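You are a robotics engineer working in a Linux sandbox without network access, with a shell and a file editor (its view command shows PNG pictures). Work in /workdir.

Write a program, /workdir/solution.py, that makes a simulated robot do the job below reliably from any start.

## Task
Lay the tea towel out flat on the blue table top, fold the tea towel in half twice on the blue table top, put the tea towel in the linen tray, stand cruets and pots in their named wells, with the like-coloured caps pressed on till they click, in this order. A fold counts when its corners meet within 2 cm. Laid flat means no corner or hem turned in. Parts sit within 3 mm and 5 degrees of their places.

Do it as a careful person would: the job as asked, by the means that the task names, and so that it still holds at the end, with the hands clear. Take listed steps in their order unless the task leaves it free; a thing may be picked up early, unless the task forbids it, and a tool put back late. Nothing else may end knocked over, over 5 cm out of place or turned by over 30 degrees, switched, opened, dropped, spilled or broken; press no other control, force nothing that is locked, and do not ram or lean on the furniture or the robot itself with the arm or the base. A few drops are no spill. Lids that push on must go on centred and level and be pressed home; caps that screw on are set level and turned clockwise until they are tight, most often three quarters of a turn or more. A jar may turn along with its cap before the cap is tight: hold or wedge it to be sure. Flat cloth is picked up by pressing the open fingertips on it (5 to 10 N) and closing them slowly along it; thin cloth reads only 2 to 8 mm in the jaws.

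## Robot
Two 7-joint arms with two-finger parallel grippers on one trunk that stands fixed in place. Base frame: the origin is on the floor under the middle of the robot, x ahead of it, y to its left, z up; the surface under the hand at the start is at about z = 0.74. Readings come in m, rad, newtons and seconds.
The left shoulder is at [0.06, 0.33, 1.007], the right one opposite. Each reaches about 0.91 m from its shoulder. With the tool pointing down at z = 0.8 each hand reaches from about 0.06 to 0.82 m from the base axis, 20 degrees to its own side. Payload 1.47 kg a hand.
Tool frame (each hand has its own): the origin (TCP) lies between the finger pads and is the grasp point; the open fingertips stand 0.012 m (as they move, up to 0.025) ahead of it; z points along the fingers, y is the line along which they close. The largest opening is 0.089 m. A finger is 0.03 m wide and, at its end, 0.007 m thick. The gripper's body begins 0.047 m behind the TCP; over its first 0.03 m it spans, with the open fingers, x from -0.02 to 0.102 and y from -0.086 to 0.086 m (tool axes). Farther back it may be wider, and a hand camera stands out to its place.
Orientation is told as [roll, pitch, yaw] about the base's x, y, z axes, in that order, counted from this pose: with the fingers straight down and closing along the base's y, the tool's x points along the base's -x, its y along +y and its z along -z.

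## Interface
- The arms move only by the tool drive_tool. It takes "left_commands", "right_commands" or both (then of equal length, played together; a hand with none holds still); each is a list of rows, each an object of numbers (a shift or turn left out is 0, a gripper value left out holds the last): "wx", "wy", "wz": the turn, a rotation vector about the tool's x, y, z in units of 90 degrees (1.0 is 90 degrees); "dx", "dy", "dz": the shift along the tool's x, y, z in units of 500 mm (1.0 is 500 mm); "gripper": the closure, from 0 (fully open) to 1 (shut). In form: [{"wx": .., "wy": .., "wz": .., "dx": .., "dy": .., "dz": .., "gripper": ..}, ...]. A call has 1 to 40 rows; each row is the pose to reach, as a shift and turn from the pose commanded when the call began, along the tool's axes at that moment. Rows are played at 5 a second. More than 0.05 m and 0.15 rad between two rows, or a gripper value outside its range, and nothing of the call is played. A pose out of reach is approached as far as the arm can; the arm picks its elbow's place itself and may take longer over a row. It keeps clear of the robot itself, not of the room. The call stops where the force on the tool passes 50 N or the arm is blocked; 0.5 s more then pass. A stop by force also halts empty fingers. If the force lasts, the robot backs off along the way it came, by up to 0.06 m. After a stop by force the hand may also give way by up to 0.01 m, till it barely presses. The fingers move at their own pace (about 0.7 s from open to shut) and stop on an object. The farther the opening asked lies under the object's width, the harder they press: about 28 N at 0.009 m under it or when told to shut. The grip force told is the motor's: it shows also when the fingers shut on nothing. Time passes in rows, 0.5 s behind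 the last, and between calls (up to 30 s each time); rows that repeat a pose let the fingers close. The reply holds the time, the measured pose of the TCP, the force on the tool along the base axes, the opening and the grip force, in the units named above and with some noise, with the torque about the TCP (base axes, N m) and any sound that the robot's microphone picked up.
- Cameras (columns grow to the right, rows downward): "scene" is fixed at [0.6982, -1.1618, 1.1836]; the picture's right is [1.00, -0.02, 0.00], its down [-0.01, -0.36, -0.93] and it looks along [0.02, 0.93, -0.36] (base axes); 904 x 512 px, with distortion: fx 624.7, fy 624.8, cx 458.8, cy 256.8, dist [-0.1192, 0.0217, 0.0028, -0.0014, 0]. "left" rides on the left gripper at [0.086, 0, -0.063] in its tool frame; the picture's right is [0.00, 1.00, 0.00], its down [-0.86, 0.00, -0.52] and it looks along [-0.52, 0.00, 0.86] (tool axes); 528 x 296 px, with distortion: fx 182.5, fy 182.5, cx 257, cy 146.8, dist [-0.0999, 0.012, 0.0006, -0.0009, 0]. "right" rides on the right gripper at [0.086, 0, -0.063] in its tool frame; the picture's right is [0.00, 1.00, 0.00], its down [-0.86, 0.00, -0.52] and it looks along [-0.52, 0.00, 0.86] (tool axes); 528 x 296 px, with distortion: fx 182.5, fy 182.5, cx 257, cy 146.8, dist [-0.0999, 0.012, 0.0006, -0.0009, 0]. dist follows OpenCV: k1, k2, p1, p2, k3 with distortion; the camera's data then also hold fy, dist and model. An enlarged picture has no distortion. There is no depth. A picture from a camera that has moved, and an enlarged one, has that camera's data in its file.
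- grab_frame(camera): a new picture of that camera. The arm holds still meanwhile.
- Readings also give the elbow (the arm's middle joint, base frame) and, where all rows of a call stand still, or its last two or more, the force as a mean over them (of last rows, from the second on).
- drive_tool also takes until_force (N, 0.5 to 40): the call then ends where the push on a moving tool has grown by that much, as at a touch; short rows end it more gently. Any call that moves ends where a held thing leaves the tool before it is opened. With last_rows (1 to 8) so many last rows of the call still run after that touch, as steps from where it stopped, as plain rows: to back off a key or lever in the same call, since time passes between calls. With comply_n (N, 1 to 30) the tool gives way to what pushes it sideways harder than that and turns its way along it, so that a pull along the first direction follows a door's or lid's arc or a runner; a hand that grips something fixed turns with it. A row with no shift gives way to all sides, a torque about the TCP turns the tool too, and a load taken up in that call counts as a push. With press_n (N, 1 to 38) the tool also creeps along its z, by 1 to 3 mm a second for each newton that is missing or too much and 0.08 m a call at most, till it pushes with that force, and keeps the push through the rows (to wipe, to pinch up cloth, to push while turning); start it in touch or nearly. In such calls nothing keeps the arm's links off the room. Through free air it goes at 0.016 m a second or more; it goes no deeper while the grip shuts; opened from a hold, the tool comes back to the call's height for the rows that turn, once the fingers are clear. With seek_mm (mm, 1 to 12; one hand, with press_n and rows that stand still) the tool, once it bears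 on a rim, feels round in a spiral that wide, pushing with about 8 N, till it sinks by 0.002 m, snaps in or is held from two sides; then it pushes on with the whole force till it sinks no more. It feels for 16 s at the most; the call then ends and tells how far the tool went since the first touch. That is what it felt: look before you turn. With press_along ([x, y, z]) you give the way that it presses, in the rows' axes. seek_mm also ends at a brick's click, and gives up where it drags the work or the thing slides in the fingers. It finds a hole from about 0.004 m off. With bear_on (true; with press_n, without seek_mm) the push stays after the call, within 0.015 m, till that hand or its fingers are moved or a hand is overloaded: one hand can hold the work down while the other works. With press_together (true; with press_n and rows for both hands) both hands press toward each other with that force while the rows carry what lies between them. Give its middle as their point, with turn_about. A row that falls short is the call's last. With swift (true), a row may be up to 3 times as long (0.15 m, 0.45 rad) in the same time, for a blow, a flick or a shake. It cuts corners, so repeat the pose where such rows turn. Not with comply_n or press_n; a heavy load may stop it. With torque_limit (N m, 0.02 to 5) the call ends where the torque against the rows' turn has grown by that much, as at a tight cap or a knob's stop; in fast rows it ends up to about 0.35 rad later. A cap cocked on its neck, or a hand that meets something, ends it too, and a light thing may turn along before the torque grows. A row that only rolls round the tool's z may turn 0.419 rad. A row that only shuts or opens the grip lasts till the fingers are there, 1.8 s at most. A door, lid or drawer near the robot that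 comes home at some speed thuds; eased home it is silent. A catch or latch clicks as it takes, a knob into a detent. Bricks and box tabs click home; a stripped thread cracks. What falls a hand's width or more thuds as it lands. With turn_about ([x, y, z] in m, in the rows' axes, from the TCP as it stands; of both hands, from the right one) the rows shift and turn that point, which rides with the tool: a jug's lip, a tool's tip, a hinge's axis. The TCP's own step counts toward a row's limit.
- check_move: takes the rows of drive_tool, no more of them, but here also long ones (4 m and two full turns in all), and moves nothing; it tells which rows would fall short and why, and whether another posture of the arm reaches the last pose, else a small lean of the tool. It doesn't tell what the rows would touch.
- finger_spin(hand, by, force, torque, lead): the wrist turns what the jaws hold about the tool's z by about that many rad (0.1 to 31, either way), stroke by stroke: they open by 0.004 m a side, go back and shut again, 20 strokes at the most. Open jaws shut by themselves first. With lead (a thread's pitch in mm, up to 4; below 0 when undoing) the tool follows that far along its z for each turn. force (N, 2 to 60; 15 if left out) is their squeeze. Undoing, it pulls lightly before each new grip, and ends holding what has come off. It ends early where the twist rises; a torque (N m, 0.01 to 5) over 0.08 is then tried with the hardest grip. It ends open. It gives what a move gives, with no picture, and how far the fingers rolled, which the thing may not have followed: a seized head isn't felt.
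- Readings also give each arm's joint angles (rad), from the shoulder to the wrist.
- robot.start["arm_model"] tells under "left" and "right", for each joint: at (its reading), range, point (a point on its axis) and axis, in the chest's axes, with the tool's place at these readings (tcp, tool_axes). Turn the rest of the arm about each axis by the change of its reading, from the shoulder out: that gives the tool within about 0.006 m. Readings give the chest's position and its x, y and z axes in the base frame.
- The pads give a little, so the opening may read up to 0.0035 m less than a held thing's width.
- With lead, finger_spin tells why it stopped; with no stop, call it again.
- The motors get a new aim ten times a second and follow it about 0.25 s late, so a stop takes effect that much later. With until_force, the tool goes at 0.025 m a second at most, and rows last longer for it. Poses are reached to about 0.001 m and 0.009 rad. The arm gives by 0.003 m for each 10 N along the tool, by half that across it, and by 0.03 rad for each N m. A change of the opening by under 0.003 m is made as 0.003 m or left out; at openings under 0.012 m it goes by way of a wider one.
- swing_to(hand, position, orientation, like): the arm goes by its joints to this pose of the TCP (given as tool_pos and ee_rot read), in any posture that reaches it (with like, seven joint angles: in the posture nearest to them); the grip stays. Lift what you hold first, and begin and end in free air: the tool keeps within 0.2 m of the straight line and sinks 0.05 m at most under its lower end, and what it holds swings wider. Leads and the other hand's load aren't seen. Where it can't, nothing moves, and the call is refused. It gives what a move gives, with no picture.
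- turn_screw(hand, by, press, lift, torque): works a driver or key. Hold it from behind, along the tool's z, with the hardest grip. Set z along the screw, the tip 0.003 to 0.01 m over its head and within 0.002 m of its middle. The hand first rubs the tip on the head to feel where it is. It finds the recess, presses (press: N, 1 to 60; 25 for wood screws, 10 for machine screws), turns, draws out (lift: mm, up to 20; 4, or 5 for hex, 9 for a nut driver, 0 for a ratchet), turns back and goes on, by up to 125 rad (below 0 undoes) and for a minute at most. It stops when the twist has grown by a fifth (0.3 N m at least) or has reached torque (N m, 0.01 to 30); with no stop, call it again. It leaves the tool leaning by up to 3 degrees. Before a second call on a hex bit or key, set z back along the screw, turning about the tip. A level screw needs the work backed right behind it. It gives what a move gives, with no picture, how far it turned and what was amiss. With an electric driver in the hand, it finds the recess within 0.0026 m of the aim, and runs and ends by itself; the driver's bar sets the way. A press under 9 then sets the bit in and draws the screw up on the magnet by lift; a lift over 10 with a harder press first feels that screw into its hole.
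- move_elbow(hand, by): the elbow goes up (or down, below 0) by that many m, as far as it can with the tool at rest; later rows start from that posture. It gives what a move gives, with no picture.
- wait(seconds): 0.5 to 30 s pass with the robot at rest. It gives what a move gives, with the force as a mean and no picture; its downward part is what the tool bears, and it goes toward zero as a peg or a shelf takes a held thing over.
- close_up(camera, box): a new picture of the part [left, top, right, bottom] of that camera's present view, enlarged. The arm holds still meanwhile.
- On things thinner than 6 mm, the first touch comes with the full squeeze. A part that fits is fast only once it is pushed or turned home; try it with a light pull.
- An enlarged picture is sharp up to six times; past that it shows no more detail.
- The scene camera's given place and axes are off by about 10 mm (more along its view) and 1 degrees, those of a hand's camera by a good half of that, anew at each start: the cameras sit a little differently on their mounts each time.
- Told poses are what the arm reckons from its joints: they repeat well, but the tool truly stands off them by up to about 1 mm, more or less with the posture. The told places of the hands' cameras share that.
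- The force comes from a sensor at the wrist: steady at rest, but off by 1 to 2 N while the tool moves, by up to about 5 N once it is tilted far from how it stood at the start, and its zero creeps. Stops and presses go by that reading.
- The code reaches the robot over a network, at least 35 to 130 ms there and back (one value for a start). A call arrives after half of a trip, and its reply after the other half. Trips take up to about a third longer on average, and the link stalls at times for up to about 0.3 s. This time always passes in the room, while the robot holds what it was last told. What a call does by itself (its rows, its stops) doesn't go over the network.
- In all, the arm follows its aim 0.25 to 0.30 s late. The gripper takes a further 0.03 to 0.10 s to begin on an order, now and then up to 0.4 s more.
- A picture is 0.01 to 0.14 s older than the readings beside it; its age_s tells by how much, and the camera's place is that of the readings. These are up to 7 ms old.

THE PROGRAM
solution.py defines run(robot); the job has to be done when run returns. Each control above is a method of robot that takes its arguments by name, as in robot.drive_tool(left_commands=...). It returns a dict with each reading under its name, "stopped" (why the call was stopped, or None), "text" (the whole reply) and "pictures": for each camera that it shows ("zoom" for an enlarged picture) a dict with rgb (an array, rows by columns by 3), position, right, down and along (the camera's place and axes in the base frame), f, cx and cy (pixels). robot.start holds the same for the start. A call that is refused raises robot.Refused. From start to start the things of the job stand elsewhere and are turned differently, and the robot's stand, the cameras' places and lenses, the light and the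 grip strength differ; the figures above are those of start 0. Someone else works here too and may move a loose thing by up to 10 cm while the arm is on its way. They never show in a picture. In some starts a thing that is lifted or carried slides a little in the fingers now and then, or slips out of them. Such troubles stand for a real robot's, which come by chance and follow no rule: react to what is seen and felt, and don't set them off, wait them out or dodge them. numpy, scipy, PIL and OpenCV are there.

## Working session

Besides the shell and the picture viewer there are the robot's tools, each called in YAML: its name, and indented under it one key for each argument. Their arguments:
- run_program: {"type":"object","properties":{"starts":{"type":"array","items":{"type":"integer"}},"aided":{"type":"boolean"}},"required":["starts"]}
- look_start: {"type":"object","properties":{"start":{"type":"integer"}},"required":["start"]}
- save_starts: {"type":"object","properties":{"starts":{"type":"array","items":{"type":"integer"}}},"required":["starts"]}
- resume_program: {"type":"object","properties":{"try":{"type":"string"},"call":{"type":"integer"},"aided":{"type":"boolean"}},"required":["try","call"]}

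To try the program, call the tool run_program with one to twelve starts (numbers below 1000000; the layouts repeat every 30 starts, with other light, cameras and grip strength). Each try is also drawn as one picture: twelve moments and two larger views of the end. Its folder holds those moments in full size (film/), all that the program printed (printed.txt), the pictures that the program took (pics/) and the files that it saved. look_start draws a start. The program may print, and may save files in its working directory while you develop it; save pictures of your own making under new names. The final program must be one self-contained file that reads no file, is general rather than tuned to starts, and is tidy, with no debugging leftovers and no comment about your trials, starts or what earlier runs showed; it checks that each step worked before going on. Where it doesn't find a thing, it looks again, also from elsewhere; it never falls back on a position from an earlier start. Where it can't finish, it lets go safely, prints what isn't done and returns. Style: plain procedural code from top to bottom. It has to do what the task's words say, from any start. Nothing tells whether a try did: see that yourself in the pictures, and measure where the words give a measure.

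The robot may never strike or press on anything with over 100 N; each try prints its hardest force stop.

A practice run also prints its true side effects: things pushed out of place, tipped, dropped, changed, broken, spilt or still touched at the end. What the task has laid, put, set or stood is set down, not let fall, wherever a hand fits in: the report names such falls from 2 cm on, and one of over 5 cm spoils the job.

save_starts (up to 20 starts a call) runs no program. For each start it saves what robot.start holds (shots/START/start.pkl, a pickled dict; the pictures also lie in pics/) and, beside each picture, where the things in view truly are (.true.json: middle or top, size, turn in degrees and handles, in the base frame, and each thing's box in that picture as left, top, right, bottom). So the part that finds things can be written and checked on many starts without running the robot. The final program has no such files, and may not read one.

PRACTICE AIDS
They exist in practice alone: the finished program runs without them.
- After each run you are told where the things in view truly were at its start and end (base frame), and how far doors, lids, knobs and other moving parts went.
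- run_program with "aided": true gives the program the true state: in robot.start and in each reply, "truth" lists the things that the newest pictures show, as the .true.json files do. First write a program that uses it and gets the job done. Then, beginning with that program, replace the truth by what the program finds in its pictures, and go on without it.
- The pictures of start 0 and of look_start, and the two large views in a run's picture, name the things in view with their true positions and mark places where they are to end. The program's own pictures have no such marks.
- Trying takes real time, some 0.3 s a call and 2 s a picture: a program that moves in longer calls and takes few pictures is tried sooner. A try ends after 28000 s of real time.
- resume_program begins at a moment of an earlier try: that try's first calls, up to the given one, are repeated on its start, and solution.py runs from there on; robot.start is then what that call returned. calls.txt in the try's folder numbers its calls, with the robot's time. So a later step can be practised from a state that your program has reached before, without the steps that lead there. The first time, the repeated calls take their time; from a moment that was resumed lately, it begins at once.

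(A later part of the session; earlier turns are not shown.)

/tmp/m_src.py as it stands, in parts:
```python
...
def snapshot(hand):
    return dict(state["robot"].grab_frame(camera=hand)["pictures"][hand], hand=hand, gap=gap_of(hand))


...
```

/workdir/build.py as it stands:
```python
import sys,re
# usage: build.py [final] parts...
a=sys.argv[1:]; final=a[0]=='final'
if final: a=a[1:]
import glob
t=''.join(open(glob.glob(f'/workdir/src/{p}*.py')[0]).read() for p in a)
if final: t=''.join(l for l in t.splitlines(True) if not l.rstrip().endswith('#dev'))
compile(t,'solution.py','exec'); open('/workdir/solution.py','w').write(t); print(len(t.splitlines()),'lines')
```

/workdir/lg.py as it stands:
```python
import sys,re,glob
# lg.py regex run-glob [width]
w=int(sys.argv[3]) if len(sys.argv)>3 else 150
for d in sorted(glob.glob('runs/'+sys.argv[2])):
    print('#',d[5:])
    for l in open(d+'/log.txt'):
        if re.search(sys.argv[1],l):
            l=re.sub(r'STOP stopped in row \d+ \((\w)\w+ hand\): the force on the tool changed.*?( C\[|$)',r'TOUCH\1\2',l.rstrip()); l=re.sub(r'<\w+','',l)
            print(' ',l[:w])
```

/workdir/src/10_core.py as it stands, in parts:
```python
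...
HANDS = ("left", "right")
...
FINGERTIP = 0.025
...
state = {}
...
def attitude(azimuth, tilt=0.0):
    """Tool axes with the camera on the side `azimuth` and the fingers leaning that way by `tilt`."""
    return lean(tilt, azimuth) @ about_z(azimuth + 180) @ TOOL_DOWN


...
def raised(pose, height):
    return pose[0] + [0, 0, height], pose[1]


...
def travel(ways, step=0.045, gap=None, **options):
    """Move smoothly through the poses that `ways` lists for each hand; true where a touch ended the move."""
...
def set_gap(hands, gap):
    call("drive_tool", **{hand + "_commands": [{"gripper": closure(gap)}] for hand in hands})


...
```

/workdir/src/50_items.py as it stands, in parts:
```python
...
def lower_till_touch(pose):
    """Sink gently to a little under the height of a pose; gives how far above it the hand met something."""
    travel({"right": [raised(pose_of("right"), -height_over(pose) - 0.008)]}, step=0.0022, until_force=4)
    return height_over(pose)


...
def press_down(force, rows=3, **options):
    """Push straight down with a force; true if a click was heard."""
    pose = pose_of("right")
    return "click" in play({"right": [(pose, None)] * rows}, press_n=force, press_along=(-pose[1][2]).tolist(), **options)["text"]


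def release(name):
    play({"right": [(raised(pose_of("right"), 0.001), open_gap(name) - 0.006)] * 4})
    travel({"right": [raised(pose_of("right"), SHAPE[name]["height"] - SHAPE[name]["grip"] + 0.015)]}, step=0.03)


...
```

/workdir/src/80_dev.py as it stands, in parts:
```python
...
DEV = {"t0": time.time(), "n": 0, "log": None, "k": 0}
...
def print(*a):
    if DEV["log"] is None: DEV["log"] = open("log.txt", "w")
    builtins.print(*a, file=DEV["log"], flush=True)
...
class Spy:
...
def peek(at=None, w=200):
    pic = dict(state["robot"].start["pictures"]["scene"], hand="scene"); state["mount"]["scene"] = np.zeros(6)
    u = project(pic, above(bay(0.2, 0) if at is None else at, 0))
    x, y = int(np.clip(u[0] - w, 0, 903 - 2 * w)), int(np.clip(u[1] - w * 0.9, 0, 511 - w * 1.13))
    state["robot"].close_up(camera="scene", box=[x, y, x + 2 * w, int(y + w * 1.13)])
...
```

run_program:
  starts: [0,5,10,12,17,26]
  aided: true

```text
start 0: the program ran to its end; ended at 230 s after 139 calls; force stops 0; side effects: none; picture: runs/020_start0/film.png
truly, at the start (base frame, m): tea towel middle [0.587, -0.026, 0.761], its own corners [[0.717, -0.022, 0.742], [0.633, 0.023, 0.741], [0.48, -0.128, 0.743], [0.536, -0.037, 0.765]], 20% lying open; blue table top top [0.73, -0.05, 0.74], turned 90.0 degrees; linen tray top [0.635, 0.284, 0.745], turned -169.0 degrees; wooden cruet stand middle [0.7, -0.28, 0.752], turned -64.0 degrees; oil cruet middle [0.447, -0.491, 0.791], turned -36.0 degrees; vinegar cruet middle [0.532, -0.456, 0.791], turned 26.0 degrees; salt pot middle [0.447, -0.415, 0.77], turned 53.0 degrees; pepper pot middle [0.502, -0.56, 0.77], turned 71.0 degrees; green cruet cap middle [0.485, -0.32, 0.75], turned 74.0 degrees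; purple cruet cap middle [0.532, -0.201, 0.75], turned -57.0 degrees; linen tray middle [0.635, 0.284, 0.765], turned -169.0 degrees; red thumb nut middle [0.52, -0.69, 0.748], turned 90.0 degrees; red thumb nut middle [0.61, -0.69, 0.748], turned 90.0 degrees
truly, at the end (base frame, m): tea towel middle [0.587, -0.026, 0.761], its own corners [[0.717, -0.022, 0.742], [0.633, 0.023, 0.741], [0.48, -0.128, 0.743], [0.536, -0.037, 0.765]], 20% lying open; blue table top top [0.73, -0.05, 0.74], turned 90.0 degrees; linen tray top [0.635, 0.284, 0.745], turned -169.0 degrees; wooden cruet stand middle [0.703, -0.272, 0.752], turned -66.0 degrees; oil cruet middle [0.727, -0.226, 0.798], turned -25.0 degrees; vinegar cruet middle [0.753, -0.286, 0.798], turned 41.0 degrees; salt pot middle [0.664, -0.254, 0.777], turned 66.0 degrees; pepper pot middle [0.69, -0.315, 0.777], turned 100.0 degrees; green cruet cap middle [0.727, -0.226, 0.847], turned 134.0 degrees; purple cruet cap middle [0.539, -0.26, 0.75], turned -57.0 degrees; linen tray middle [0.635, 0.284, 0.765], turned -169.0 degrees

start 5: the program ran to its end; ended at 313 s after 183 calls; force stops 0; side effects: none; picture: runs/020_start5/film.png
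truly, at the start (base frame, m): tea towel middle [0.383, -0.003, 0.76], its own corners [[0.509, 0.019, 0.742], [0.419, 0.047, 0.741], [0.277, -0.126, 0.745], [0.336, -0.026, 0.758]], 20% lying open; blue table top top [0.58, 0.05, 0.74], turned 90.0 degrees; linen tray top [0.564, 0.334, 0.745], turned -156.0 degrees; wooden cruet stand middle [0.679, -0.36, 0.752], turned 118.0 degrees; oil cruet middle [0.326, -0.401, 0.791], turned 71.0 degrees; vinegar cruet middle [0.297, -0.152, 0.791], turned 153.0 degrees; salt pot middle [0.468, -0.351, 0.77], turned -114.0 degrees; pepper pot middle [0.517, -0.095, 0.77], turned -41.0 degrees; green cruet cap middle [0.491, -0.227, 0.75], turned 52.0 degrees; purple cruet cap middle [0.343, -0.222, 0.75], turned 53.0 degrees; linen tray middle [0.564, 0.334, 0.765], turned -156.0 degrees
truly, at the end (base frame, m): tea towel middle [0.383, -0.003, 0.76], its own corners [[0.509, 0.019, 0.742], [0.419, 0.047, 0.741], [0.277, -0.126, 0.745], [0.336, -0.026, 0.758]], 20% lying open; blue table top top [0.58, 0.05, 0.74], turned 90.0 degrees; linen tray top [0.564, 0.334, 0.745], turned -156.0 degrees; wooden cruet stand middle [0.682, -0.356, 0.752], turned 117.0 degrees; oil cruet middle [0.661, -0.404, 0.798], turned 84.0 degrees; vinegar cruet middle [0.631, -0.344, 0.798], turned 109.0 degrees; salt pot middle [0.724, -0.373, 0.777], turned -124.0 degrees; pepper pot middle [0.693, -0.313, 0.777], turned -88.0 degrees; green cruet cap middle [0.687, -0.358, 0.774], turned -154.0 degrees; purple cruet cap middle [0.454, -0.279, 0.75], turned -8.0 degrees; red thumb nut middle [0.46, -0.59, 0.748], turned 90.0 degrees; silver trough middle [0.53, -0.653, 0.748], turned -90.0 degrees; silver trough middle [0.53, -0.719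, 0.748], turned -90.0 degrees; red thumb nut middle [0.37, -0.59, 0.748], turned 90.0 degrees; linen tray middle [0.564, 0.334, 0.765], turned -156.0 degrees; silver trough middle [0.35, -0.653, 0.748], turned -90.0 degrees

start 10: the program ran to its end; ended at 280 s after 161 calls; force stops 0; side effects: cruet oil is still touched; picture: runs/020_start10/film.png
truly, at the start (base frame, m): tea towel middle [0.663, 0.05, 0.76], its own corners [[0.777, 0.065, 0.741], [0.7, 0.105, 0.741], [0.562, -0.065, 0.749], [0.634, 0.111, 0.748]], 20% lying open; blue table top top [0.73, 0.05, 0.74], turned 90.0 degrees; linen tray top [0.612, 0.305, 0.745], turned -162.0 degrees; wooden cruet stand middle [0.822, -0.363, 0.752], turned -133.0 degrees; oil cruet middle [0.437, -0.225, 0.791], turned -32.0 degrees; vinegar cruet middle [0.591, -0.312, 0.791], turned -79.0 degrees; salt pot middle [0.486, -0.421, 0.77], turned 101.0 degrees; pepper pot middle [0.397, -0.394, 0.77], turned -129.0 degrees; green cruet cap middle [0.491, -0.36, 0.75], turned 139.0 degrees; purple cruet cap middle [0.553, -0.076, 0.75], turned -76.0 degrees; linen tray middle [0.612, 0.305, 0.765], turned -162.0 degrees; red thumb nut middle [0.52, -0.59, 0.748], turned 90.0 degrees
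truly, at the end (base frame, m): tea towel middle [0.663, 0.05, 0.76], its own corners [[0.777, 0.065, 0.741], [0.7, 0.105, 0.741], [0.561, -0.066, 0.747], [0.634, 0.111, 0.748]], 20% lying open; blue table top top [0.73, 0.05, 0.74], turned 90.0 degrees; linen tray top [0.612, 0.305, 0.745], turned -162.0 degrees; wooden cruet stand middle [0.816, -0.361, 0.752], turned -135.0 degrees; oil cruet middle [0.867, -0.365, 0.817], turned -122.0 degrees; vinegar cruet middle [0.821, -0.412, 0.798], turned -79.0 degrees; salt pot middle [0.817, -0.316, 0.777], turned 123.0 degrees; pepper pot middle [0.771, -0.363, 0.777], turned -119.0 degrees; green cruet cap middle [0.864, -0.363, 0.872], turned 104.0 degrees; purple cruet cap middle [0.558, -0.287, 0.75], turned -137.0 degrees; red thumb nut middle [0.61, -0.59, 0.748], turned 90.0 degrees; silver trough middle [0.68, -0.653, 0.748], turned -90.0 degrees; linen tray middle [0.612, 0.305, 0.765], turned -162.0 degrees; silver trough middle [0.68, -0.719, 0.748], turned -90.0 degrees; red thumb nut middle [0.52, -0.59, 0.748], turned 90.0 degrees

start 12: the program ran to its end; ended at 274 s after 176 calls; force stops 0; side effects: none; picture: runs/020_start12/film.png
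truly, at the start (base frame, m): tea towel middle [0.556, -0.058, 0.759], its own corners [[0.676, -0.079, 0.741], [0.598, -0.031, 0.741], [0.411, -0.123, 0.741], [0.451, -0.112, 0.741]], 19% lying open; blue table top top [0.68, -0.05, 0.74], turned 90.0 degrees; linen tray top [0.623, 0.226, 0.745], turned -155.0 degrees; wooden cruet stand middle [0.82, -0.466, 0.752], turned -88.0 degrees; oil cruet middle [0.548, -0.543, 0.791], turned 26.0 degrees; vinegar cruet middle [0.568, -0.238, 0.791], turned 173.0 degrees; salt pot middle [0.417, -0.557, 0.77], turned -13.0 degrees; pepper pot middle [0.376, -0.345, 0.77], turned -36.0 degrees; green cruet cap middle [0.637, -0.319, 0.75], turned 86.0 degrees; purple cruet cap middle [0.435, -0.344, 0.75], turned 64.0 degrees; linen tray middle [0.623, 0.226, 0.765], turned -155.0 degrees
truly, at the end (base frame, m): tea towel middle [0.556, -0.058, 0.759], its own corners [[0.676, -0.079, 0.741], [0.598, -0.031, 0.741], [0.411, -0.123, 0.741], [0.451, -0.112, 0.741]], 19% lying open; blue table top top [0.68, -0.05, 0.74], turned 90.0 degrees; linen tray top [0.623, 0.226, 0.745], turned -155.0 degrees; wooden cruet stand middle [0.821, -0.466, 0.752], turned -88.0 degrees; oil cruet middle [0.859, -0.431, 0.798], turned 8.0 degrees; vinegar cruet middle [0.863, -0.497, 0.798], turned 173.0 degrees; salt pot middle [0.791, -0.434, 0.777], turned 16.0 degrees; pepper pot middle [0.793, -0.5, 0.777], turned -4.0 degrees; green cruet cap middle [0.859, -0.431, 0.847], turned 58.0 degrees; purple cruet cap middle [0.473, -0.395, 0.75], turned 49.0 degrees; red thumb nut middle [0.56, -0.69, 0.748], turned 90.0 degrees; silver trough middle [0.63, -0.753, 0.748], turned -90.0 degrees; linen tray middle [0.623, 0.226,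 0.765], turned -155.0 degrees

start 17: the program ran to its end; ended at 317 s after 193 calls; force stops 0; side effects: none; picture: runs/020_start17/film.png
truly, at the start (base frame, m): tea towel middle [0.548, -0.056, 0.76], its own corners [[0.67, -0.038, 0.741], [0.579, -0.011, 0.741], [0.434, -0.143, 0.761], [0.506, -0.021, 0.784]], 21% lying open; blue table top top [0.73, -0.05, 0.74], turned 90.0 degrees; linen tray top [0.632, 0.266, 0.745], turned -178.0 degrees; wooden cruet stand middle [0.85, -0.378, 0.752], turned -165.0 degrees; oil cruet middle [0.67, -0.311, 0.791], turned 57.0 degrees; vinegar cruet middle [0.588, -0.254, 0.791], turned -55.0 degrees; salt pot middle [0.545, -0.418, 0.77], turned -154.0 degrees; pepper pot middle [0.472, -0.359, 0.77], turned -89.0 degrees; green cruet cap middle [0.654, -0.535, 0.75], turned 45.0 degrees; purple cruet cap middle [0.449, -0.203, 0.75], turned -96.0 degrees
truly, at the end (base frame, m): tea towel middle [0.548, -0.056, 0.76], its own corners [[0.67, -0.038, 0.741], [0.579, -0.011, 0.741], [0.434, -0.143, 0.761], [0.506, -0.021, 0.784]], 21% lying open; blue table top top [0.73, -0.05, 0.74], turned 90.0 degrees; linen tray top [0.632, 0.266, 0.745], turned -178.0 degrees; wooden cruet stand middle [0.851, -0.376, 0.752], turned -168.0 degrees; oil cruet middle [0.892, -0.408, 0.798], turned 71.0 degrees; vinegar cruet middle [0.828, -0.422, 0.798], turned -70.0 degrees; salt pot middle [0.878, -0.34, 0.777], turned -97.0 degrees; pepper pot middle [0.814, -0.354, 0.777], turned -90.0 degrees; green cruet cap middle [0.892, -0.408, 0.847], turned 72.0 degrees; purple cruet cap middle [0.828, -0.422, 0.847], turned -134.0 degrees; red thumb nut middle [0.61, -0.69, 0.748], turned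 90.0 degrees; linen tray middle [0.632, 0.266, 0.765], turned -178.0 degrees; silver trough middle [0.68, -0.753, 0.748], turned -90.0 degrees

start 26: the program ran to its end; ended at 229 s after 143 calls; force stops 0; side effects: cruet oil is still touched; picture: runs/020_start26/film.png
truly, at the start (base frame, m): tea towel middle [0.519, -0.026, 0.761], its own corners [[0.641, 0.004, 0.741], [0.551, 0.04, 0.741], [0.452, -0.136, 0.747], [0.424, -0.086, 0.771]], 22% lying open; blue table top top [0.63, 0.05, 0.74], turned 90.0 degrees; linen tray top [0.535, 0.305, 0.745], turned 165.0 degrees; wooden cruet stand middle [0.534, -0.344, 0.752], turned -2.0 degrees; oil cruet middle [0.499, -0.14, 0.791], turned 92.0 degrees; vinegar cruet middle [0.421, -0.274, 0.791], turned 26.0 degrees; salt pot middle [0.378, -0.358, 0.77], turned 165.0 degrees; pepper pot middle [0.375, -0.207, 0.77], turned 173.0 degrees; green cruet cap middle [0.337, -0.454, 0.75], turned 142.0 degrees; purple cruet cap middle [0.321, -0.371, 0.75], turned -49.0 degrees; linen tray middle [0.535, 0.305, 0.765], turned 165.0 degrees
truly, at the end (base frame, m): tea towel middle [0.519, -0.026, 0.761], its own corners [[0.641, 0.004, 0.741], [0.551, 0.04, 0.741], [0.452, -0.136, 0.747], [0.424, -0.086, 0.771]], 22% lying open; blue table top top [0.63, 0.05, 0.74], turned 90.0 degrees; linen tray top [0.535, 0.305, 0.745], turned 165.0 degrees; wooden cruet stand middle [0.536, -0.345, 0.752], turned -2.0 degrees; oil cruet middle [0.505, -0.305, 0.798], turned 57.0 degrees; vinegar cruet middle [0.571, -0.306, 0.798], turned 11.0 degrees; salt pot middle [0.502, -0.374, 0.777], turned -180.0 degrees; pepper pot middle [0.568, -0.376, 0.777], turned 156.0 degrees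; green cruet cap middle [0.337, -0.454, 0.75], turned 142.0 degrees; purple cruet cap middle [0.321, -0.371, 0.75], turned -49.0 degrees; red thumb nut middle [0.51, -0.59, 0.748], turned 90.0 degrees; red thumb nut middle [0.42, -0.59, 0.748], turned 90.0 degrees; silver trough middle [0.58, -0.653, 0.748], turned -90.0 degrees; silver trough middle [0.4, -0.653, 0.748], turned -90.0 degrees; linen tray middle [0.535, 0.305, 0.765], turned 165.0 degrees; silver trough middle [0.58, -0.719, 0.748], turned -90.0 degrees
```

```bash
cd /workdir && python3 lg.py '^[A-Z]|E\[' '020_*' 260
```

```text
# 020_start0
  CAL 24 [1, 0, 1, 1, 1, 1, 1, 1, 1, 3, 1, 1, 1, 1, 0, 4, 0, 2, 1, 0, 0, 0, 0, 1] [ -2.   5.  -8.  -5.   5.  -2.  -3.   1. -12.  10.  -4.   2.]
  SURVEY {'oil': [0.5, -2.8], 'vin': [1.3, -2.1], 'sal': [0.4, -1.6], 'pep': [0.6, -3.1], 'gre': [0.3, -0.5], 'pur': [1.1, 0.1]} [1.8 1. ] [ 0.8 -0.1] [ 0.379 -0.601] [0.73, -0.05, 0.74]
  BAY (array([ 0.415, -0.04 ]), 4)
  PLAN purple cap 0 10.0 15 10.0 15
  SEEN purple cap [ 1.1 -0.8]
  STAND [ 1.3 -0.6] 0.52 -64.2
  PLAN pepper pot 0 10.0 -30 10.0 0
  SEEN pepper pot [-0.8 -0.2]
  TOUCH pepper pot 3.3
  STAND [ 1.3 -0.7] 0.52 -64.2
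  PLAN salt pot 10 10.0 -30 10.0 -15
  SEEN salt pot [ 0.1 -0.7]
  TOUCH salt pot 3.0
  STAND [ 1.8 -0.7] 0.52 -64.1
  PLAN vinegar cruet 10 10.0 -15 10.0 0
  SEEN vinegar cruet [-0.8 -0.7]
  TOUCH vinegar cruet 16.4
  SEEK t: 166.0
  STAND [ 1.1 -0.7] 0.49 -66.4
  PLAN oil cruet 10 10.0 -30 10.0 -15
  SEEN oil cruet [-0.2 -0.3]
  TOUCH oil cruet 18.2
  SEEK t: 193.6
  STAND [ 1.1 -0.7] 0.45 -65.8
  MOUTH [ 0.6 -1.5] [-0.5 -2.3]
  PLAN green cap 10 10.0 0 7.0 60
  SEEN green cap [-0.1 -1.1]
  TOUCH green cap 16.9
  SEEK t: 219.7
  PRESS 12 False 7.0
  PRESS 20 False 5.9
  PRESS 28 False -0.2
  PRESS 36 False -8.9
  TROUBLE stopped in row 3 (right hand): the held thing left the tool; the commanded pose is now the measured one
  TRUTH trouble {'wooden': ([0.703, -0.272, 0.752], 0), 'oil cr': ([0.727, -0.226, 0.798], 0), 'vinega': ([0.753, -0.286, 0.798], 0), 'salt p': ([0.664, -0.254, 0.777], 0), 'pepper': ([0.69, -0.315, 0.777], 0), 'green ': ([0.727, -0.226, 0.847], 0), 'purple': ([
# 020_start10
  CAL 26 [0, 1, 4, 1, 1, 1, 1, 2, 1, 1, 1, 0, 5, 41, 1, 0, 4, 0, 0, 5, 2, 0, 1, 1, 0, 2] [ 0.  1. -2. 19. -1. -8. -4.  3. -8. -4. -1. -2.]
  SURVEY {'oil': [0.2, 1.0], 'vin': [-1.5, -0.4], 'sal': [-1.1, 1.2], 'pep': [0.4, 0.5], 'gre': [-0.3, 0.5], 'pur': [-0.6, -1.1]} [ 2.3 -0.1] [-1.7  3.9] [ 0.379 -0.496] [0.73, 0.05, 0.74]
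  BAY (array([ 0.404, -0.06 ]), 0)
  PLAN vinegar cruet 0 10.0 0 10.0 0
  SEEN vinegar cruet [-0.5 -0.1]
  PLAN oil cruet 0 10.0 15 10.0 -15
  SEEN oil cruet [0.3 0.8]
  PLAN purple cap 0 10.0 75 10.0 15
  SEEN purple cap [-0.8  1.6]
  STAND [-0.   1.1] 0.5 -133.2
  PLAN salt pot 20 10.0 -15 10.0 0
  SEEN salt pot [-0.5  0.7]
  TOUCH salt pot 21.8
  SEEK t: 161.7
  STAND [-0.   0.8] 0.49 -134.8
  PLAN pepper pot 10 10.0 -15 10.0 0
  SEEN pepper pot [ 0.6 -0.1]
  TOUCH pepper pot 3.2
  STAND [-0.   0.6] 0.49 -134.8
  PLAN oil cruet 40 9.0 45 10.0 -15
  SEEN oil cruet [-0.5  1.4]
  TOUCH oil cruet 2.5
  STAND [-0.   0.4] 0.45 -135.1
  PLAN vinegar cruet 30 10.0 0 10.0 0
  SEEN vinegar cruet [0.1 0.9]
  TOUCH vinegar cruet 3.7
  STAND [-0.2  0.3] 0.44 -135.3
  MOUTH [-2.8  0.9] [-2.2  1.9]
  PLAN green cap 40 10.0 0 8.0 -30
  SEEN green cap [0.7 0.6]
  TOUCH green cap 17.5
  SEEK t: 268.0
  PRESS 12 False 10.0
  PRESS 20 False 9.6
  PRESS 28 False 5.3
  PRESS 36 False -9.0
  TROUBLE the right hand did not get where it was sent
  TRUTH trouble {'wooden': ([0.816, -0.361, 0.752], 0), 'oil cr': ([0.867, -0.365, 0.817], 1), 'vinega': ([0.821, -0.412, 0.798], 0), 'salt p': ([0.817, -0.316, 0.777], 0), 'pepper': ([0.771, -0.363, 0.777], 0), 'green ': ([0.864, -0.363, 0.872], 20), 'purple': 
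# 020_start12
  CAL 24 [0, 21, 16, 1, 0, 1, 18, 0, 0, 1, 0, 2, 1, 1, 1, 1, 3, 1, 2, 0, 0, 0, 0, 1] [  3.   4.  -5.  -6. -11. -12.   3.   2.  -7.  -5.  -3. -20.]
  SURVEY {'oil': [3.9, -0.1], 'vin': [-1.2, 1.2], 'sal': [3.9, -2.8], 'pep': [-0.3, -2.7], 'gre': [-0.7, 2.4], 'pur': [0.5, -1.3]} [1.  1.6] [2.2 6.1] [ 0.334 -0.595] [0.68, -0.05, 0.74]
  BAY (array([ 0.359, -0.17 ]), 0)
  PLAN vinegar cruet 0 10.0 15 10.0 -15
  SEEN vinegar cruet [ 0.4 -1.3]
  PLAN pepper pot 0 10.0 0 10.0 -15
  SEEN pepper pot [ 0.2 -0.8]
  PLAN purple cap 0 10.0 0 10.0 -15
  SEEN purple cap [ 1.1 -1.2]
  PLAN green cap 0 10.0 0 10.0 -30
  SEEN green cap [ 0.5 -0.2]
  STAND [1.4 0.1] 0.52 -87.0
  PLAN pepper pot 20 10.0 -60 10.0 -15
  SEEN pepper pot [-1.1 -1.1]
  TOUCH pepper pot 18.4
  SEEK t: 157.8
  STAND [1.2 0.4] 0.53 -87.2
  PLAN salt pot 20 10.0 -30 10.0 0
  SEEN salt pot [ 0.6 -1.3]
  TOUCH salt pot 17.8
  SEEK t: 187.3
  STAND [ 1.2 -0.4] 0.53 -87.0
  PLAN vinegar cruet 40 10.0 -45 10.0 -15
  SEEN vinegar cruet [-0.5 -0.9]
  TOUCH vinegar cruet 20.6
  SEEK t: 215.3
  STAND [1.4 0.9] 0.48 -86.8
  PLAN oil cruet 50 10.0 -30 10.0 -45
  SEEN oil cruet [-0.1 -1.4]
  TOUCH oil cruet 4.6
  STAND [1.1 0.4] 0.46 -87.2
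  MOUTH [-0.3 -0.2] [-0.7  0.5]
  PLAN green cap 40 10.0 0 8.0 15
  SEEN green cap [ 0.7 -1.5]
  TOUCH green cap 7.5
  PRESS 12 False 7.1
  PRESS 20 False 6.0
  PRESS 28 False 5.7
  PRESS 36 False -5.7
  TROUBLE stopped in row 3 (right hand): the held thing left the tool; the commanded pose is now the measured one
  TRUTH trouble {'wooden': ([0.821, -0.466, 0.752], 0), 'oil cr': ([0.859, -0.431, 0.798], 0), 'vinega': ([0.863, -0.497, 0.798], 0), 'salt p': ([0.791, -0.434, 0.777], 0), 'pepper': ([0.793, -0.5, 0.777], 0), 'green ': ([0.859, -0.431, 0.847], 0), 'purple': ([0
# 020_start17
  CAL 25 [2, 1, 0, 0, 1, 1, 0, 0, 1, 1, 0, 0, 1, 0, 1, 1, 4, 1, 1, 3, 0, 0, 1, 0, 1] [  7.  -7.   0.  -1. -15.  15.  -3.   3.  -1.  -1.  -5.   3.]
  SURVEY {'oil': [0.4, -0.2], 'vin': [1.0, 0.3], 'sal': [-0.7, -0.6], 'pep': [-0.4, 0.4], 'gre': [-1.3, -0.5], 'pur': [0.9, 0.2]} [-0.1  4. ] [-1.4  1.8] [ 0.379 -0.598] [0.73, -0.05, 0.74]
  BAY (array([ 0.404, -0.07 ]), 0)
  PLAN oil cruet 0 10.0 0 10.0 0
  SEEN oil cruet [-0.3  0.6]
  PLAN vinegar cruet 0 10.0 15 10.0 -15
  SEEN vinegar cruet [0.1 0.2]
  SLIP vinegar cruet 0.0317 [ 0.589 -0.253  0.865] [ 0.589 -0.254  0.905]
  TRUTH slip {'wooden': ([0.85, -0.378, 0.752], 0), 'oil cr': ([0.669, -0.398, 0.791], 0), 'vinega': ([0.587, -0.25, 0.791], 0), 'salt p': ([0.545, -0.418, 0.77], 0), 'pepper': ([0.472, -0.359, 0.77], 0), 'green ': ([0.654, -0.535, 0.75], 0), 'purple': ([0.449, 
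  PLAN vinegar cruet 0 10.0 15 10.0 -15
  SEEN vinegar cruet [-0.2 -0.1]
  PLAN purple cap 0 10.0 15 10.0 0
  SEEN purple cap [0.2 0.3]
  STAND [ 1.4 -0.1] 0.5 -165.5
  PLAN salt pot 40 10.0 -60 10.0 0
  SEEN salt pot [0.3 0.8]
  TOUCH salt pot 18.0
  SEEK t: 153.0
  STAND [ 1.2 -0.6] 0.5 -165.7
  PLAN pepper pot 20 10.0 0 10.0 0
  SEEN pepper pot [-0.4  0.3]
  TOUCH pepper pot 16.8
  SEEK t: 182.7
  STAND [ 0.1 -0.1] 0.5 -166.6
  PLAN oil cruet 50 10.0 0 10.0 15
  SEEN oil cruet [-0.   0.3]
  TOUCH oil cruet 20.2
  SEEK t: 224.0
  STAND [ 0.2 -0.2] 0.46 -169.2
  PLAN vinegar cruet 30 10.0 -15 10.0 0
  SEEN vinegar cruet [-0.4  0.1]
  TOUCH vinegar cruet 3.0
  STAND [0.4 0.1] 0.42 -168.4
  MOUTH [ 1.6 -1.3] [-0.2 -0.9]
  PLAN green cap 50 10.0 -15 7.0 15
  SEEN green cap [0.1 0.7]
  TOUCH green cap 17.3
  SEEK t: 273.7
  PRESS 12 False 5.5
  PRESS 20 False 3.6
  PRESS 28 False -8.2
  PRESS 36 False -8.2
  STAND [0.1 0.1] 0.41 -168.7
  MOUTH [-0.2 -1.1] [-0.7 -0.5]
  PLAN purple cap 30 10.0 0 8.0 -30
  SEEN purple cap [-0.   0.9]
  TOUCH purple cap 7.8
  PRESS 12 False 7.5
  PRESS 20 False 3.9
  PRESS 28 False -1.4
  PRESS 36 False -8.8
  STAND [ 0.4 -0.4] 0.42 -168.5
  TRUTH end {'wooden': ([0.851, -0.376, 0.752], 0), 'oil cr': ([0.892, -0.408, 0.798], 0), 'vinega': ([0.828, -0.422, 0.798], 0), 'salt p': ([0.878, -0.34, 0.777], 0), 'pepper': ([0.814, -0.354, 0.777], 0), 'green ': ([0.892, -0.408, 0.847], 0), 'purple': ([0.82
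# 020_start26
  CAL 26 [1, 0, 1, 0, 0, 1, 0, 0, 0, 0, 2, 0, 0, 1, 0, 0, 2, 0, 5, 0, 1, 27, 1, 1, 20, 1] [ -2.   4. -12.   3.   6.  -8.  -3.  -2.   2.  -3.   0.   3.]
  SURVEY {'oil': [-0.8, 0.5], 'vin': [0.6, 0.7], 'sal': [0.4, 0.5], 'pep': [-0.1, 0.4], 'gre': [0.4, 0.7], 'pur': [0.7, 0.5]} [2.7 2.1] [2.1 1. ] [ 0.283 -0.499] [0.63, 0.05, 0.74]
  BAY (array([ 0.31, -0.06]), 0)
  PLAN vinegar cruet 0 10.0 15 10.0 -15
  SEEN vinegar cruet [0.2 0.1]
  PLAN oil cruet 0 10.0 30 10.0 0
  SEEN oil cruet [-0.5 -0.2]
  PLAN pepper pot 10 10.0 15 10.0 0
  SEEN pepper pot [0.5 0.1]
  STAND [0.6 0.3] 0.51 -1.5
  PLAN pepper pot 10 10.0 0 10.0 0
  SEEN pepper pot [ 0.2 -0.4]
  TOUCH pepper pot 3.3
  STAND [1.1 0.3] 0.51 -1.7
  PLAN salt pot 0 10.0 -15 10.0 0
  SEEN salt pot [-0.4 -0.1]
  TOUCH salt pot 17.2
  SEEK t: 163.5
  STAND [0.9 0.5] 0.51 -1.7
  PLAN vinegar cruet 0 10.0 -15 10.0 0
  SEEN vinegar cruet [-0.3  0.1]
  TOUCH vinegar cruet 3.4
  STAND [1.3 0.7] 0.47 -1.5
  PLAN oil cruet 0 10.0 0 10.0 0
  SEEN oil cruet [ 0.1 -0.4]
  TOUCH oil cruet 16.0
  SEEK t: 228.1
  TROUBLE the oil cruet does not go into its well
  TRUTH trouble {'wooden': ([0.536, -0.345, 0.752], 0), 'oil cr': ([0.505, -0.305, 0.799], 2), 'vinega': ([0.571, -0.306, 0.798], 0), 'salt p': ([0.502, -0.374, 0.777], 0), 'pepper': ([0.568, -0.376, 0.777], 0), 'green ': ([0.337, -0.454, 0.75], 0), 'purple': ([
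# 020_start5
  CAL 25 [1, 1, 0, 0, 1, 1, 0, 0, 0, 0, 2, 2, 1, 0, 1, 39, 0, 0, 1, 0, 0, 0, 1, 1, 1] [ -9.   2.  -3.   3.   7. -17.   3.  -1.  -1. -12.  11.  -3.]
  SURVEY {'oil': [1.9, -1.0], 'vin': [-0.4, -0.3], 'sal': [2.0, 0.8], 'pep': [-0.4, 0.7], 'gre': [-0.7, 1.6], 'pur': [-0.2, -0.6]} [0.7 2.3] [1.8 1.9] [ 0.235 -0.499] [0.58, 0.05, 0.74]
  BAY (array([ 0.31, -0.05]), 0)
  PLAN vinegar cruet 0 10.0 30 10.0 -15
  SEEN vinegar cruet [ 0.7 -0. ]
  SLIP vinegar cruet 0.032 [ 0.298 -0.152  0.866] [ 0.297 -0.152  0.866]
  TRUTH slip {'wooden': ([0.679, -0.36, 0.752], 0), 'oil cr': ([0.326, -0.401, 0.791], 0), 'vinega': ([0.298, -0.157, 0.791], 0), 'salt p': ([0.468, -0.351, 0.77], 0), 'pepper': ([0.517, -0.095, 0.77], 0), 'green ': ([0.491, -0.227, 0.75], 0), 'purple': ([0.343,
  PLAN vinegar cruet 0 10.0 30 10.0 -15
  SEEN vinegar cruet [0.8 0.4]
  PLAN pepper pot 0 10.0 30 10.0 0
  SEEN pepper pot [ 0.8 -0.4]
  PLAN green cap 0 10.0 15 10.0 0
  SEEN green cap [0.9 0.6]
  PLAN purple cap 0 10.0 30 10.0 -30
  SEEN purple cap [0.7 0.1]
  STAND [0.7 0.5] 0.52 118.4
  PLAN salt pot 0 10.0 0 10.0 0
  SEEN salt pot [ 0.4 -0.2]
  TOUCH salt pot 2.8
  STAND [0.8 0.3] 0.52 118.5
  PLAN pepper pot 0 10.0 0 10.0 -15
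  SEEN pepper pot [ 0.3 -0.3]
  TOUCH pepper pot 3.3
  STAND [1.2 0.3] 0.52 118.5
  PLAN oil cruet 0 10.0 -15 10.0 0
  SEEN oil cruet [ 0.8 -0. ]
  TOUCH oil cruet 3.5
  STAND [0.7 0.2] 0.5 118.5
  PLAN vinegar cruet 0 10.0 -15 10.0 -15
  SEEN vinegar cruet [ 0.2 -0.3]
  TOUCH vinegar cruet 17.0
  SEEK t: 261.9
  STAND [0.7 0.3] 0.48 116.9
  MOUTH [2.  5.3] [2.  4.5]
  PLAN green cap 0 10.0 0 7.0 75
  SEEN green cap [ 0.8 -0.3]
  TOUCH green cap 18.5
  SEEK t: 302.0
  PRESS 12 False 17.4
  PRESS 20 False 11.9
  PRESS 28 False 5.4
  PRESS 36 False -6.6
  TROUBLE stopped in row 3 (right hand): the held thing left the tool; the commanded pose is now the measured one
  TRUTH trouble {'wooden': ([0.682, -0.356, 0.752], 0), 'oil cr': ([0.661, -0.404, 0.798], 0), 'vinega': ([0.631, -0.344, 0.798], 0), 'salt p': ([0.724, -0.373, 0.777], 0), 'pepper': ([0.693, -0.313, 0.777], 0), 'green ': ([0.687, -0.358, 0.774], 180), 'purple':
```

```bash
cd /workdir && grep -h -o '!!.*' runs/020_*/log.txt | sort | uniq -c | sort -rn | head; grep -h -B1 '^TOUCH' runs/020_*/log.txt | sed 's/STOP.*//' | grep -v '^--' | paste - - | cut -c1-150; grep -A32 'TOUCH vinegar' runs/020_start0/log.txt | cut -c1-330 | head -24; grep -A40 'TOUCH green' runs/020_start12/log.txt | cut -c1-200
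```

```text
73 lower_till_touch<stand_in_well t101/210 R[689,-323,803] F[0,0,0] g35.4/25 	TOUCH pepper pot 3.3
87 lower_till_touch<stand_in_well t124/251 R[657,-262,805] F[0,0,1] g35.7/25 	TOUCH salt pot 3.0
101 lower_till_touch<stand_in_well t148/294 R[750,-293,838] F[0,0,-1] g42.2/25 	TOUCH vinegar cruet 16.4
116 lower_till_touch<stand_in_well t190/383 R[724,-226,839] F[0,0,0] g41.5/25 	TOUCH oil cruet 18.2
131 lower_till_touch<put_cap_on t216/442 R[725,-231,879] F[0,0,1] g26.9/25 	TOUCH green cap 16.9
97 lower_till_touch<stand_in_well t144/291 R[817,-316,825] F[0,0,0] g35.2/24 	TOUCH salt pot 21.8
113 lower_till_touch<stand_in_well t190/385 R[768,-363,805] F[0,0,1] g35.5/24 	TOUCH pepper pot 3.2
127 lower_till_touch<stand_in_well t214/433 R[858,-362,825] F[0,0,1] g41.6/26 	TOUCH oil cruet 2.5
140 lower_till_touch<stand_in_well t237/478 R[813,-412,827] F[0,-1,1] g41.3/25 	TOUCH vinegar cruet 3.7
153 lower_till_touch<put_cap_on t260/528 R[856,-360,881] F[0,0,1] g26.9/25 	TOUCH green cap 17.5
109 lower_till_touch<stand_in_well t155/306 R[788,-498,822] F[-1,0,-1] g35.2/24 	TOUCH pepper pot 18.4
125 lower_till_touch<stand_in_well t184/362 R[786,-435,821] F[-1,0,0] g35.5/25 	TOUCH salt pot 17.8
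141 lower_till_touch<stand_in_well t211/417 R[855,-495,843] F[-1,0,0] g41.5/24 	TOUCH vinegar cruet 20.6
156 lower_till_touch<stand_in_well t241/480 R[852,-421,826] F[0,0,0] g41.3/24 	TOUCH oil cruet 4.6
169 lower_till_touch<put_cap_on t263/529 R[850,-433,871] F[0,1,2] g26.8/26 	TOUCH green cap 7.5
107 lower_till_touch<stand_in_well t150/286 R[866,-340,822] F[1,-1,-1] g36.0/24 	TOUCH salt pot 18.0
123 lower_till_touch<stand_in_well t179/340 R[808,-356,820] F[0,-1,-1] g36.0/26 	TOUCH pepper pot 16.8
139 lower_till_touch<stand_in_well t206/391 R[884,-409,842] F[0,0,-1] g41.3/24 	TOUCH oil cruet 20.2
154 lower_till_touch<stand_in_well t249/482 R[819,-421,826] F[1,0,0] g42.0/26 	TOUCH vinegar cruet 3.0
167 lower_till_touch<put_cap_on t270/524 R[880,-412,880] F[1,0,0] g26.9/25 	TOUCH green cap 17.3
185 lower_till_touch<put_cap_on t304/607 R[820,-418,872] F[1,0,0] g26.9/26 	TOUCH purple cap 7.8
97 lower_till_touch<stand_in_well t141/287 R[564,-375,806] F[0,0,0] g36.1/19 	TOUCH pepper pot 3.3
111 lower_till_touch<stand_in_well t160/324 R[502,-372,817] F[0,0,0] g36.1/18 	TOUCH salt pot 17.2
127 lower_till_touch<stand_in_well t188/376 R[569,-304,822] F[0,0,0] g41.0/19 	TOUCH vinegar cruet 3.4
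140 lower_till_touch<stand_in_well t211/421 R[504,-302,835] F[0,0,0] g41.0/20 	TOUCH oil cruet 16.0
119 lower_till_touch<stand_in_well t173/338 R[722,-376,803] F[0,0,0] g35.2/25 	TOUCH salt pot 2.8
133 lower_till_touch<stand_in_well t197/378 R[691,-317,803] F[0,0,0] g36.0/26 	TOUCH pepper pot 3.3
147 lower_till_touch<stand_in_well t223/429 R[661,-407,822] F[0,0,0] g42.0/25 	TOUCH oil cruet 3.5
160 lower_till_touch<stand_in_well t244/469 R[629,-350,836] F[0,-1,-1] g41.3/23 	TOUCH vinegar cruet 17.0
175 lower_till_touch<put_cap_on t285/569 R[664,-397,878] F[0,0,0] g26.7/24 	TOUCH green cap 18.5
TOUCH vinegar cruet 16.4
102 press_down<stand_in_well t166/339 R[750,-285,824] F[-4,-1,8] g42.2/25
SEEK t: 166.0
left_tool_pos: [0.419, 0.3007, 1.1207]
left_ee_rot: [0.002, 0.087, -3.137]
left_force: [0.1, 0.2, 0.1]
left_mean force: [0.02, 0.19, 0.3]
left_ft_torque: [-0.02, 0.01, 0.0]
left_finger_gap: 0.0887
left_grip_force: 0.1
left_joint angles: [0.117, -0.454, -0.023, 2.058, -0.017, 1.452, 0.101]
left_elbow: [-0.0208, 0.3409, 1.2931]
right_tool_pos: [0.7502, -0.2853, 0.8239]
right_ee_rot: [0.005, 0.002675083509690812
103 lower_till_touch<stand_in_well t167/343 R[750,-285,824] F[0,0,1] g42.2/25 STOP stopped in row 4 (right hand): the force on the tool changed by as much as was asked; the 
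104 release<stand_in_well t169/346 R[750,-285,825] F[0,0,0] g52.0/0
105 release<stand_in_well t170/348 R[749,-285,892] F[0,0,0] g52.0/0
106 fly<locate_stand t172/350 R[640,-286,934] F[0,0,0] g88.7/0
STAND [ 1.1 -0.7] 0.49 -66.4
PLAN oil cruet 10 10.0 -30 10.0 -15
108 fly<pick t175/355 R[447,-493,896] F[0,0,0] g58.1/0
SEEN oil cruet [-0.2 -0.3]
110 pick<bring t176/357 R[445,-490,880] F[0,0,0] g58.1/0
111 pick<bring t180/362 R[445,-490,817] F[0,0,0] g58.1/0
TOUCH green cap 7.5
170 press_down<put_cap_on t265/534 R[851,-433,871] F[-2,2,11] g26.8/25
PRESS 12 False 7.1
171 press_down<put_cap_on t267/540 R[852,-434,870] F[-4,2,20] g26.8/25
PRESS 20 False 6.0
172 press_down<put_cap_on t269/545 R[853,-434,870] F[-5,2,27] g26.8/25
PRESS 28 False 5.7
173 press_down<put_cap_on t270/550 R[854,-434,858] F[-6,3,30] g26.8/25
PRESS 36 False -5.7
174 release<put_cap_on t272/554 R[852,-434,846] F[-3,1,19] g38.9/18
175 release<put_cap_on t273/558 R[849,-434,857] F[0,0,0] g36.7/0 STOP stopped in row 3 (right hand): the held thing left the tool; the commanded pose is now the
TROUBLE stopped in row 3 (right hand): the held thing left the tool; the commanded pose is now the measured one
TRUTH trouble {'wooden': ([0.821, -0.466, 0.752], 0), 'oil cr': ([0.859, -0.431, 0.798], 0), 'vinega': ([0.863, -0.497, 0.798], 0), 'salt p': ([0.791, -0.434, 0.777], 0), 'pepper': ([0.793, -0.5, 0.77
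```

```bash
cd /workdir && cat > src/93_slip.py <<'E'
def run(robot):
    state.update(robot=Spy(robot), reading=robot.start, mount={hand: np.zeros(6) for hand in HANDS}, things={}, heap=[], wells=None)
    def tell():
        snapshot("right"); r = state["reading"]
        print("CAP", DEV["all"]["green cruet cap"]["centre"], DEV["all"]["green cruet cap"]["tilt"], [k for k in r if not k.startswith(("left", "right"))], [l for l in r["text"].split("\n") if not l.startswith(("left", "right", "chest", "t:", "truth"))][:4])
    tell()
    release("green cap"); tell()
    c = np.array(DEV["all"]["green cruet cap"]["centre"]) + [0, 0, 0.01]
    axes = attitude(0, 40)
    pose = (c - axes @ [-0.013, 0, FINGERTIP], axes)
    travel({"right": [raised(pose, 0.02)]}, gap=0)
    set_gap(["right"], 0)
    lower_till_touch(pose); tell()
    for f in (10, 15, 20, 25, 30, 35, 38):
        press_down(f, 8); tell()
    travel({"right": [raised(pose, 0.04)]}); tell()
    peek(c, 60)
E
python3 build.py 10 20 30 35 40 50 80 85 93
```

```text
1391 lines
```

resume_program:
  try: "020_start12"
  call: 169
  aided: true

```text
start 12: the program crashed; ended at 291 s after 24 calls; force stops 0; side effects: none; picture: runs/021_start12/film.png
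truly, at the start (base frame, m): tea towel middle [0.556, -0.058, 0.759], its own corners [[0.676, -0.079, 0.741], [0.598, -0.031, 0.741], [0.411, -0.123, 0.741], [0.451, -0.112, 0.741]], 19% lying open; blue table top top [0.68, -0.05, 0.74], turned 90.0 degrees; linen tray top [0.623, 0.226, 0.745], turned -155.0 degrees; wooden cruet stand middle [0.82, -0.466, 0.752], turned -88.0 degrees; oil cruet middle [0.548, -0.543, 0.791], turned 26.0 degrees; vinegar cruet middle [0.568, -0.238, 0.791], turned 173.0 degrees; salt pot middle [0.417, -0.557, 0.77], turned -13.0 degrees; pepper pot middle [0.376, -0.345, 0.77], turned -36.0 degrees; green cruet cap middle [0.637, -0.319, 0.75], turned 86.0 degrees; purple cruet cap middle [0.435, -0.344, 0.75], turned 64.0 degrees; linen tray middle [0.623, 0.226, 0.765], turned -155.0 degrees
truly, at the end (base frame, m): tea towel middle [0.556, -0.058, 0.759], its own corners [[0.676, -0.079, 0.741], [0.598, -0.031, 0.741], [0.411, -0.123, 0.741], [0.451, -0.112, 0.741]], 19% lying open; blue table top top [0.68, -0.05, 0.74], turned 90.0 degrees; linen tray top [0.623, 0.226, 0.745], turned -155.0 degrees; wooden cruet stand middle [0.821, -0.466, 0.752], turned -88.0 degrees; oil cruet middle [0.86, -0.431, 0.798], turned 14.0 degrees; vinegar cruet middle [0.864, -0.497, 0.798], turned 173.0 degrees; salt pot middle [0.791, -0.434, 0.777], turned 16.0 degrees; pepper pot middle [0.794, -0.499, 0.777], turned -4.0 degrees; green cruet cap middle [0.86, -0.431, 0.847], turned 65.0 degrees; purple cruet cap middle [0.473, -0.395, 0.75], turned 49.0 degrees; red thumb nut middle [0.56, -0.69, 0.748], turned 90.0 degrees; linen tray middle [0.623, 0.226, 0.765], turned -155.0 degrees; silver trough middle [0.63, -0.753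, 0.748], turned -90.0 degrees
Traceback (most recent call last):
  File "solution.py", line 1391, in run
    peek(c, 60)
    ~~~~^^^^^^^
  File "solution.py", line 1287, in peek
    pic = dict(state["robot"].start["pictures"]["scene"], hand="scene"); state["mount"]["scene"] = np.zeros(6)
               ~~~~~~~~~~~~~~~~~~~~~~~~~~~~~~~~^^^^^^^^^
KeyError: 'scene'
```

```bash
cd /workdir && cut -c1-420 runs/021*/log.txt
```

```text
CAP [0.859, -0.43, 0.848] 0 ['stopped', 'text', 't', 'chest position', 'chest axes', 'stopped in row 14 (right hand)', 'truth', 'pictures', 'arm_model'] ["stopped in row 14 (right hand): the force on the tool changed by as much as was asked; the commanded pose now lies on the row's line, as far along as the tool got"]
2 release<_run_code t265/479 R[850,-434,872] F[0,0,0] g36.7/0
3 release t266/481 R[849,-434,903] F[0,0,0] g36.7/0
CAP [0.859, -0.43, 0.848] 0 ['stopped', 'text', 't', 'chest position', 'chest axes', 'truth', 'pictures'] []
5 _run_code t268/485 R[853,-430,906] F[0,0,0] g0.0/22
6 set_gap<_run_code t268/486 R[853,-430,906] F[0,0,0] g0.0/23
7 lower_till_touch t271/492 R[853,-430,888] F[0,0,1] g0.0/22 STOP stopped in row 12 (right hand): the force on the tool changed by as much as was asked; the
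CAP [0.859, -0.43, 0.848] 0 ['stopped', 'text', 't', 'chest position', 'chest axes', 'stopped in row 12 (right hand)', 'truth', 'pictures'] ["stopped in row 12 (right hand): the force on the tool changed by as much as was asked; the commanded pose now lies on the row's line, as far along as the tool got"]
9 press_down<_run_code t274/501 R[854,-430,888] F[-2,1,10] g0.0/22
CAP [0.86, -0.43, 0.848] 0 ['stopped', 'text', 't', 'chest position', 'chest axes', 'truth', 'pictures'] []
11 press_down<_run_code t276/508 R[855,-430,888] F[-3,1,15] g0.0/22
CAP [0.861, -0.43, 0.848] 1 ['stopped', 'text', 't', 'chest position', 'chest axes', 'truth', 'pictures'] []
13 press_down<_run_code t278/515 R[856,-430,887] F[-4,1,20] g0.0/22
CAP [0.862, -0.43, 0.847] 1 ['stopped', 'text', 't', 'chest position', 'chest axes', 'heard', 'truth', 'pictures'] ['heard: snap']
15 press_down<_run_code t281/521 R[857,-431,887] F[-5,1,25] g0.0/22
CAP [0.863, -0.431, 0.847] 2 ['stopped', 'text', 't', 'chest position', 'chest axes', 'truth', 'pictures'] []
17 press_down<_run_code t284/529 R[858,-431,888] F[-1,0,3] g0.0/23 STOP stopped in row 8 (right hand): the arm was blocked; the commanded pose is now the measured
CAP [0.865, -0.431, 0.848] 3 ['stopped', 'text', 't', 'chest position', 'chest axes', 'stops so far', 'stopped in row 8 (right hand)', 'truth', 'pictures'] ['stops so far: 1', 'stopped in row 8 (right hand): the arm was blocked; the commanded pose is now the measured one']
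19 press_down<_run_code t286/536 R[865,-433,889] F[-1,1,3] g0.0/23 STOP stopped in row 8 (right hand): the arm was blocked; the commanded pose is now the measured
CAP [0.873, -0.434, 0.849] 8 ['stopped', 'text', 't', 'chest position', 'chest axes', 'stops so far', 'stopped in row 8 (right hand)', 'truth', 'pictures'] ['stops so far: 2', 'stopped in row 8 (right hand): the arm was blocked; the commanded pose is now the measured one']
21 press_down<_run_code t289/545 R[874,-435,888] F[0,1,3] g0.0/23 STOP stopped in row 8 (right hand): the arm was blocked; the commanded pose is now the measured
CAP [0.882, -0.436, 0.849] 15 ['stopped', 'text', 't', 'chest position', 'chest axes', 'stops so far', 'stopped in row 8 (right hand)', 'truth', 'pictures'] ['stops so far: 3', 'stopped in row 8 (right hand): the arm was blocked; the commanded pose is now the measured one']
23 _run_code t290/549 R[852,-430,923] F[0,0,0] g0.0/23
CAP [0.86, -0.431, 0.847] 0 ['stopped', 'text', 't', 'chest position', 'chest axes', 'stops so far', 'truth', 'pictures'] ['stops so far: 3']
```

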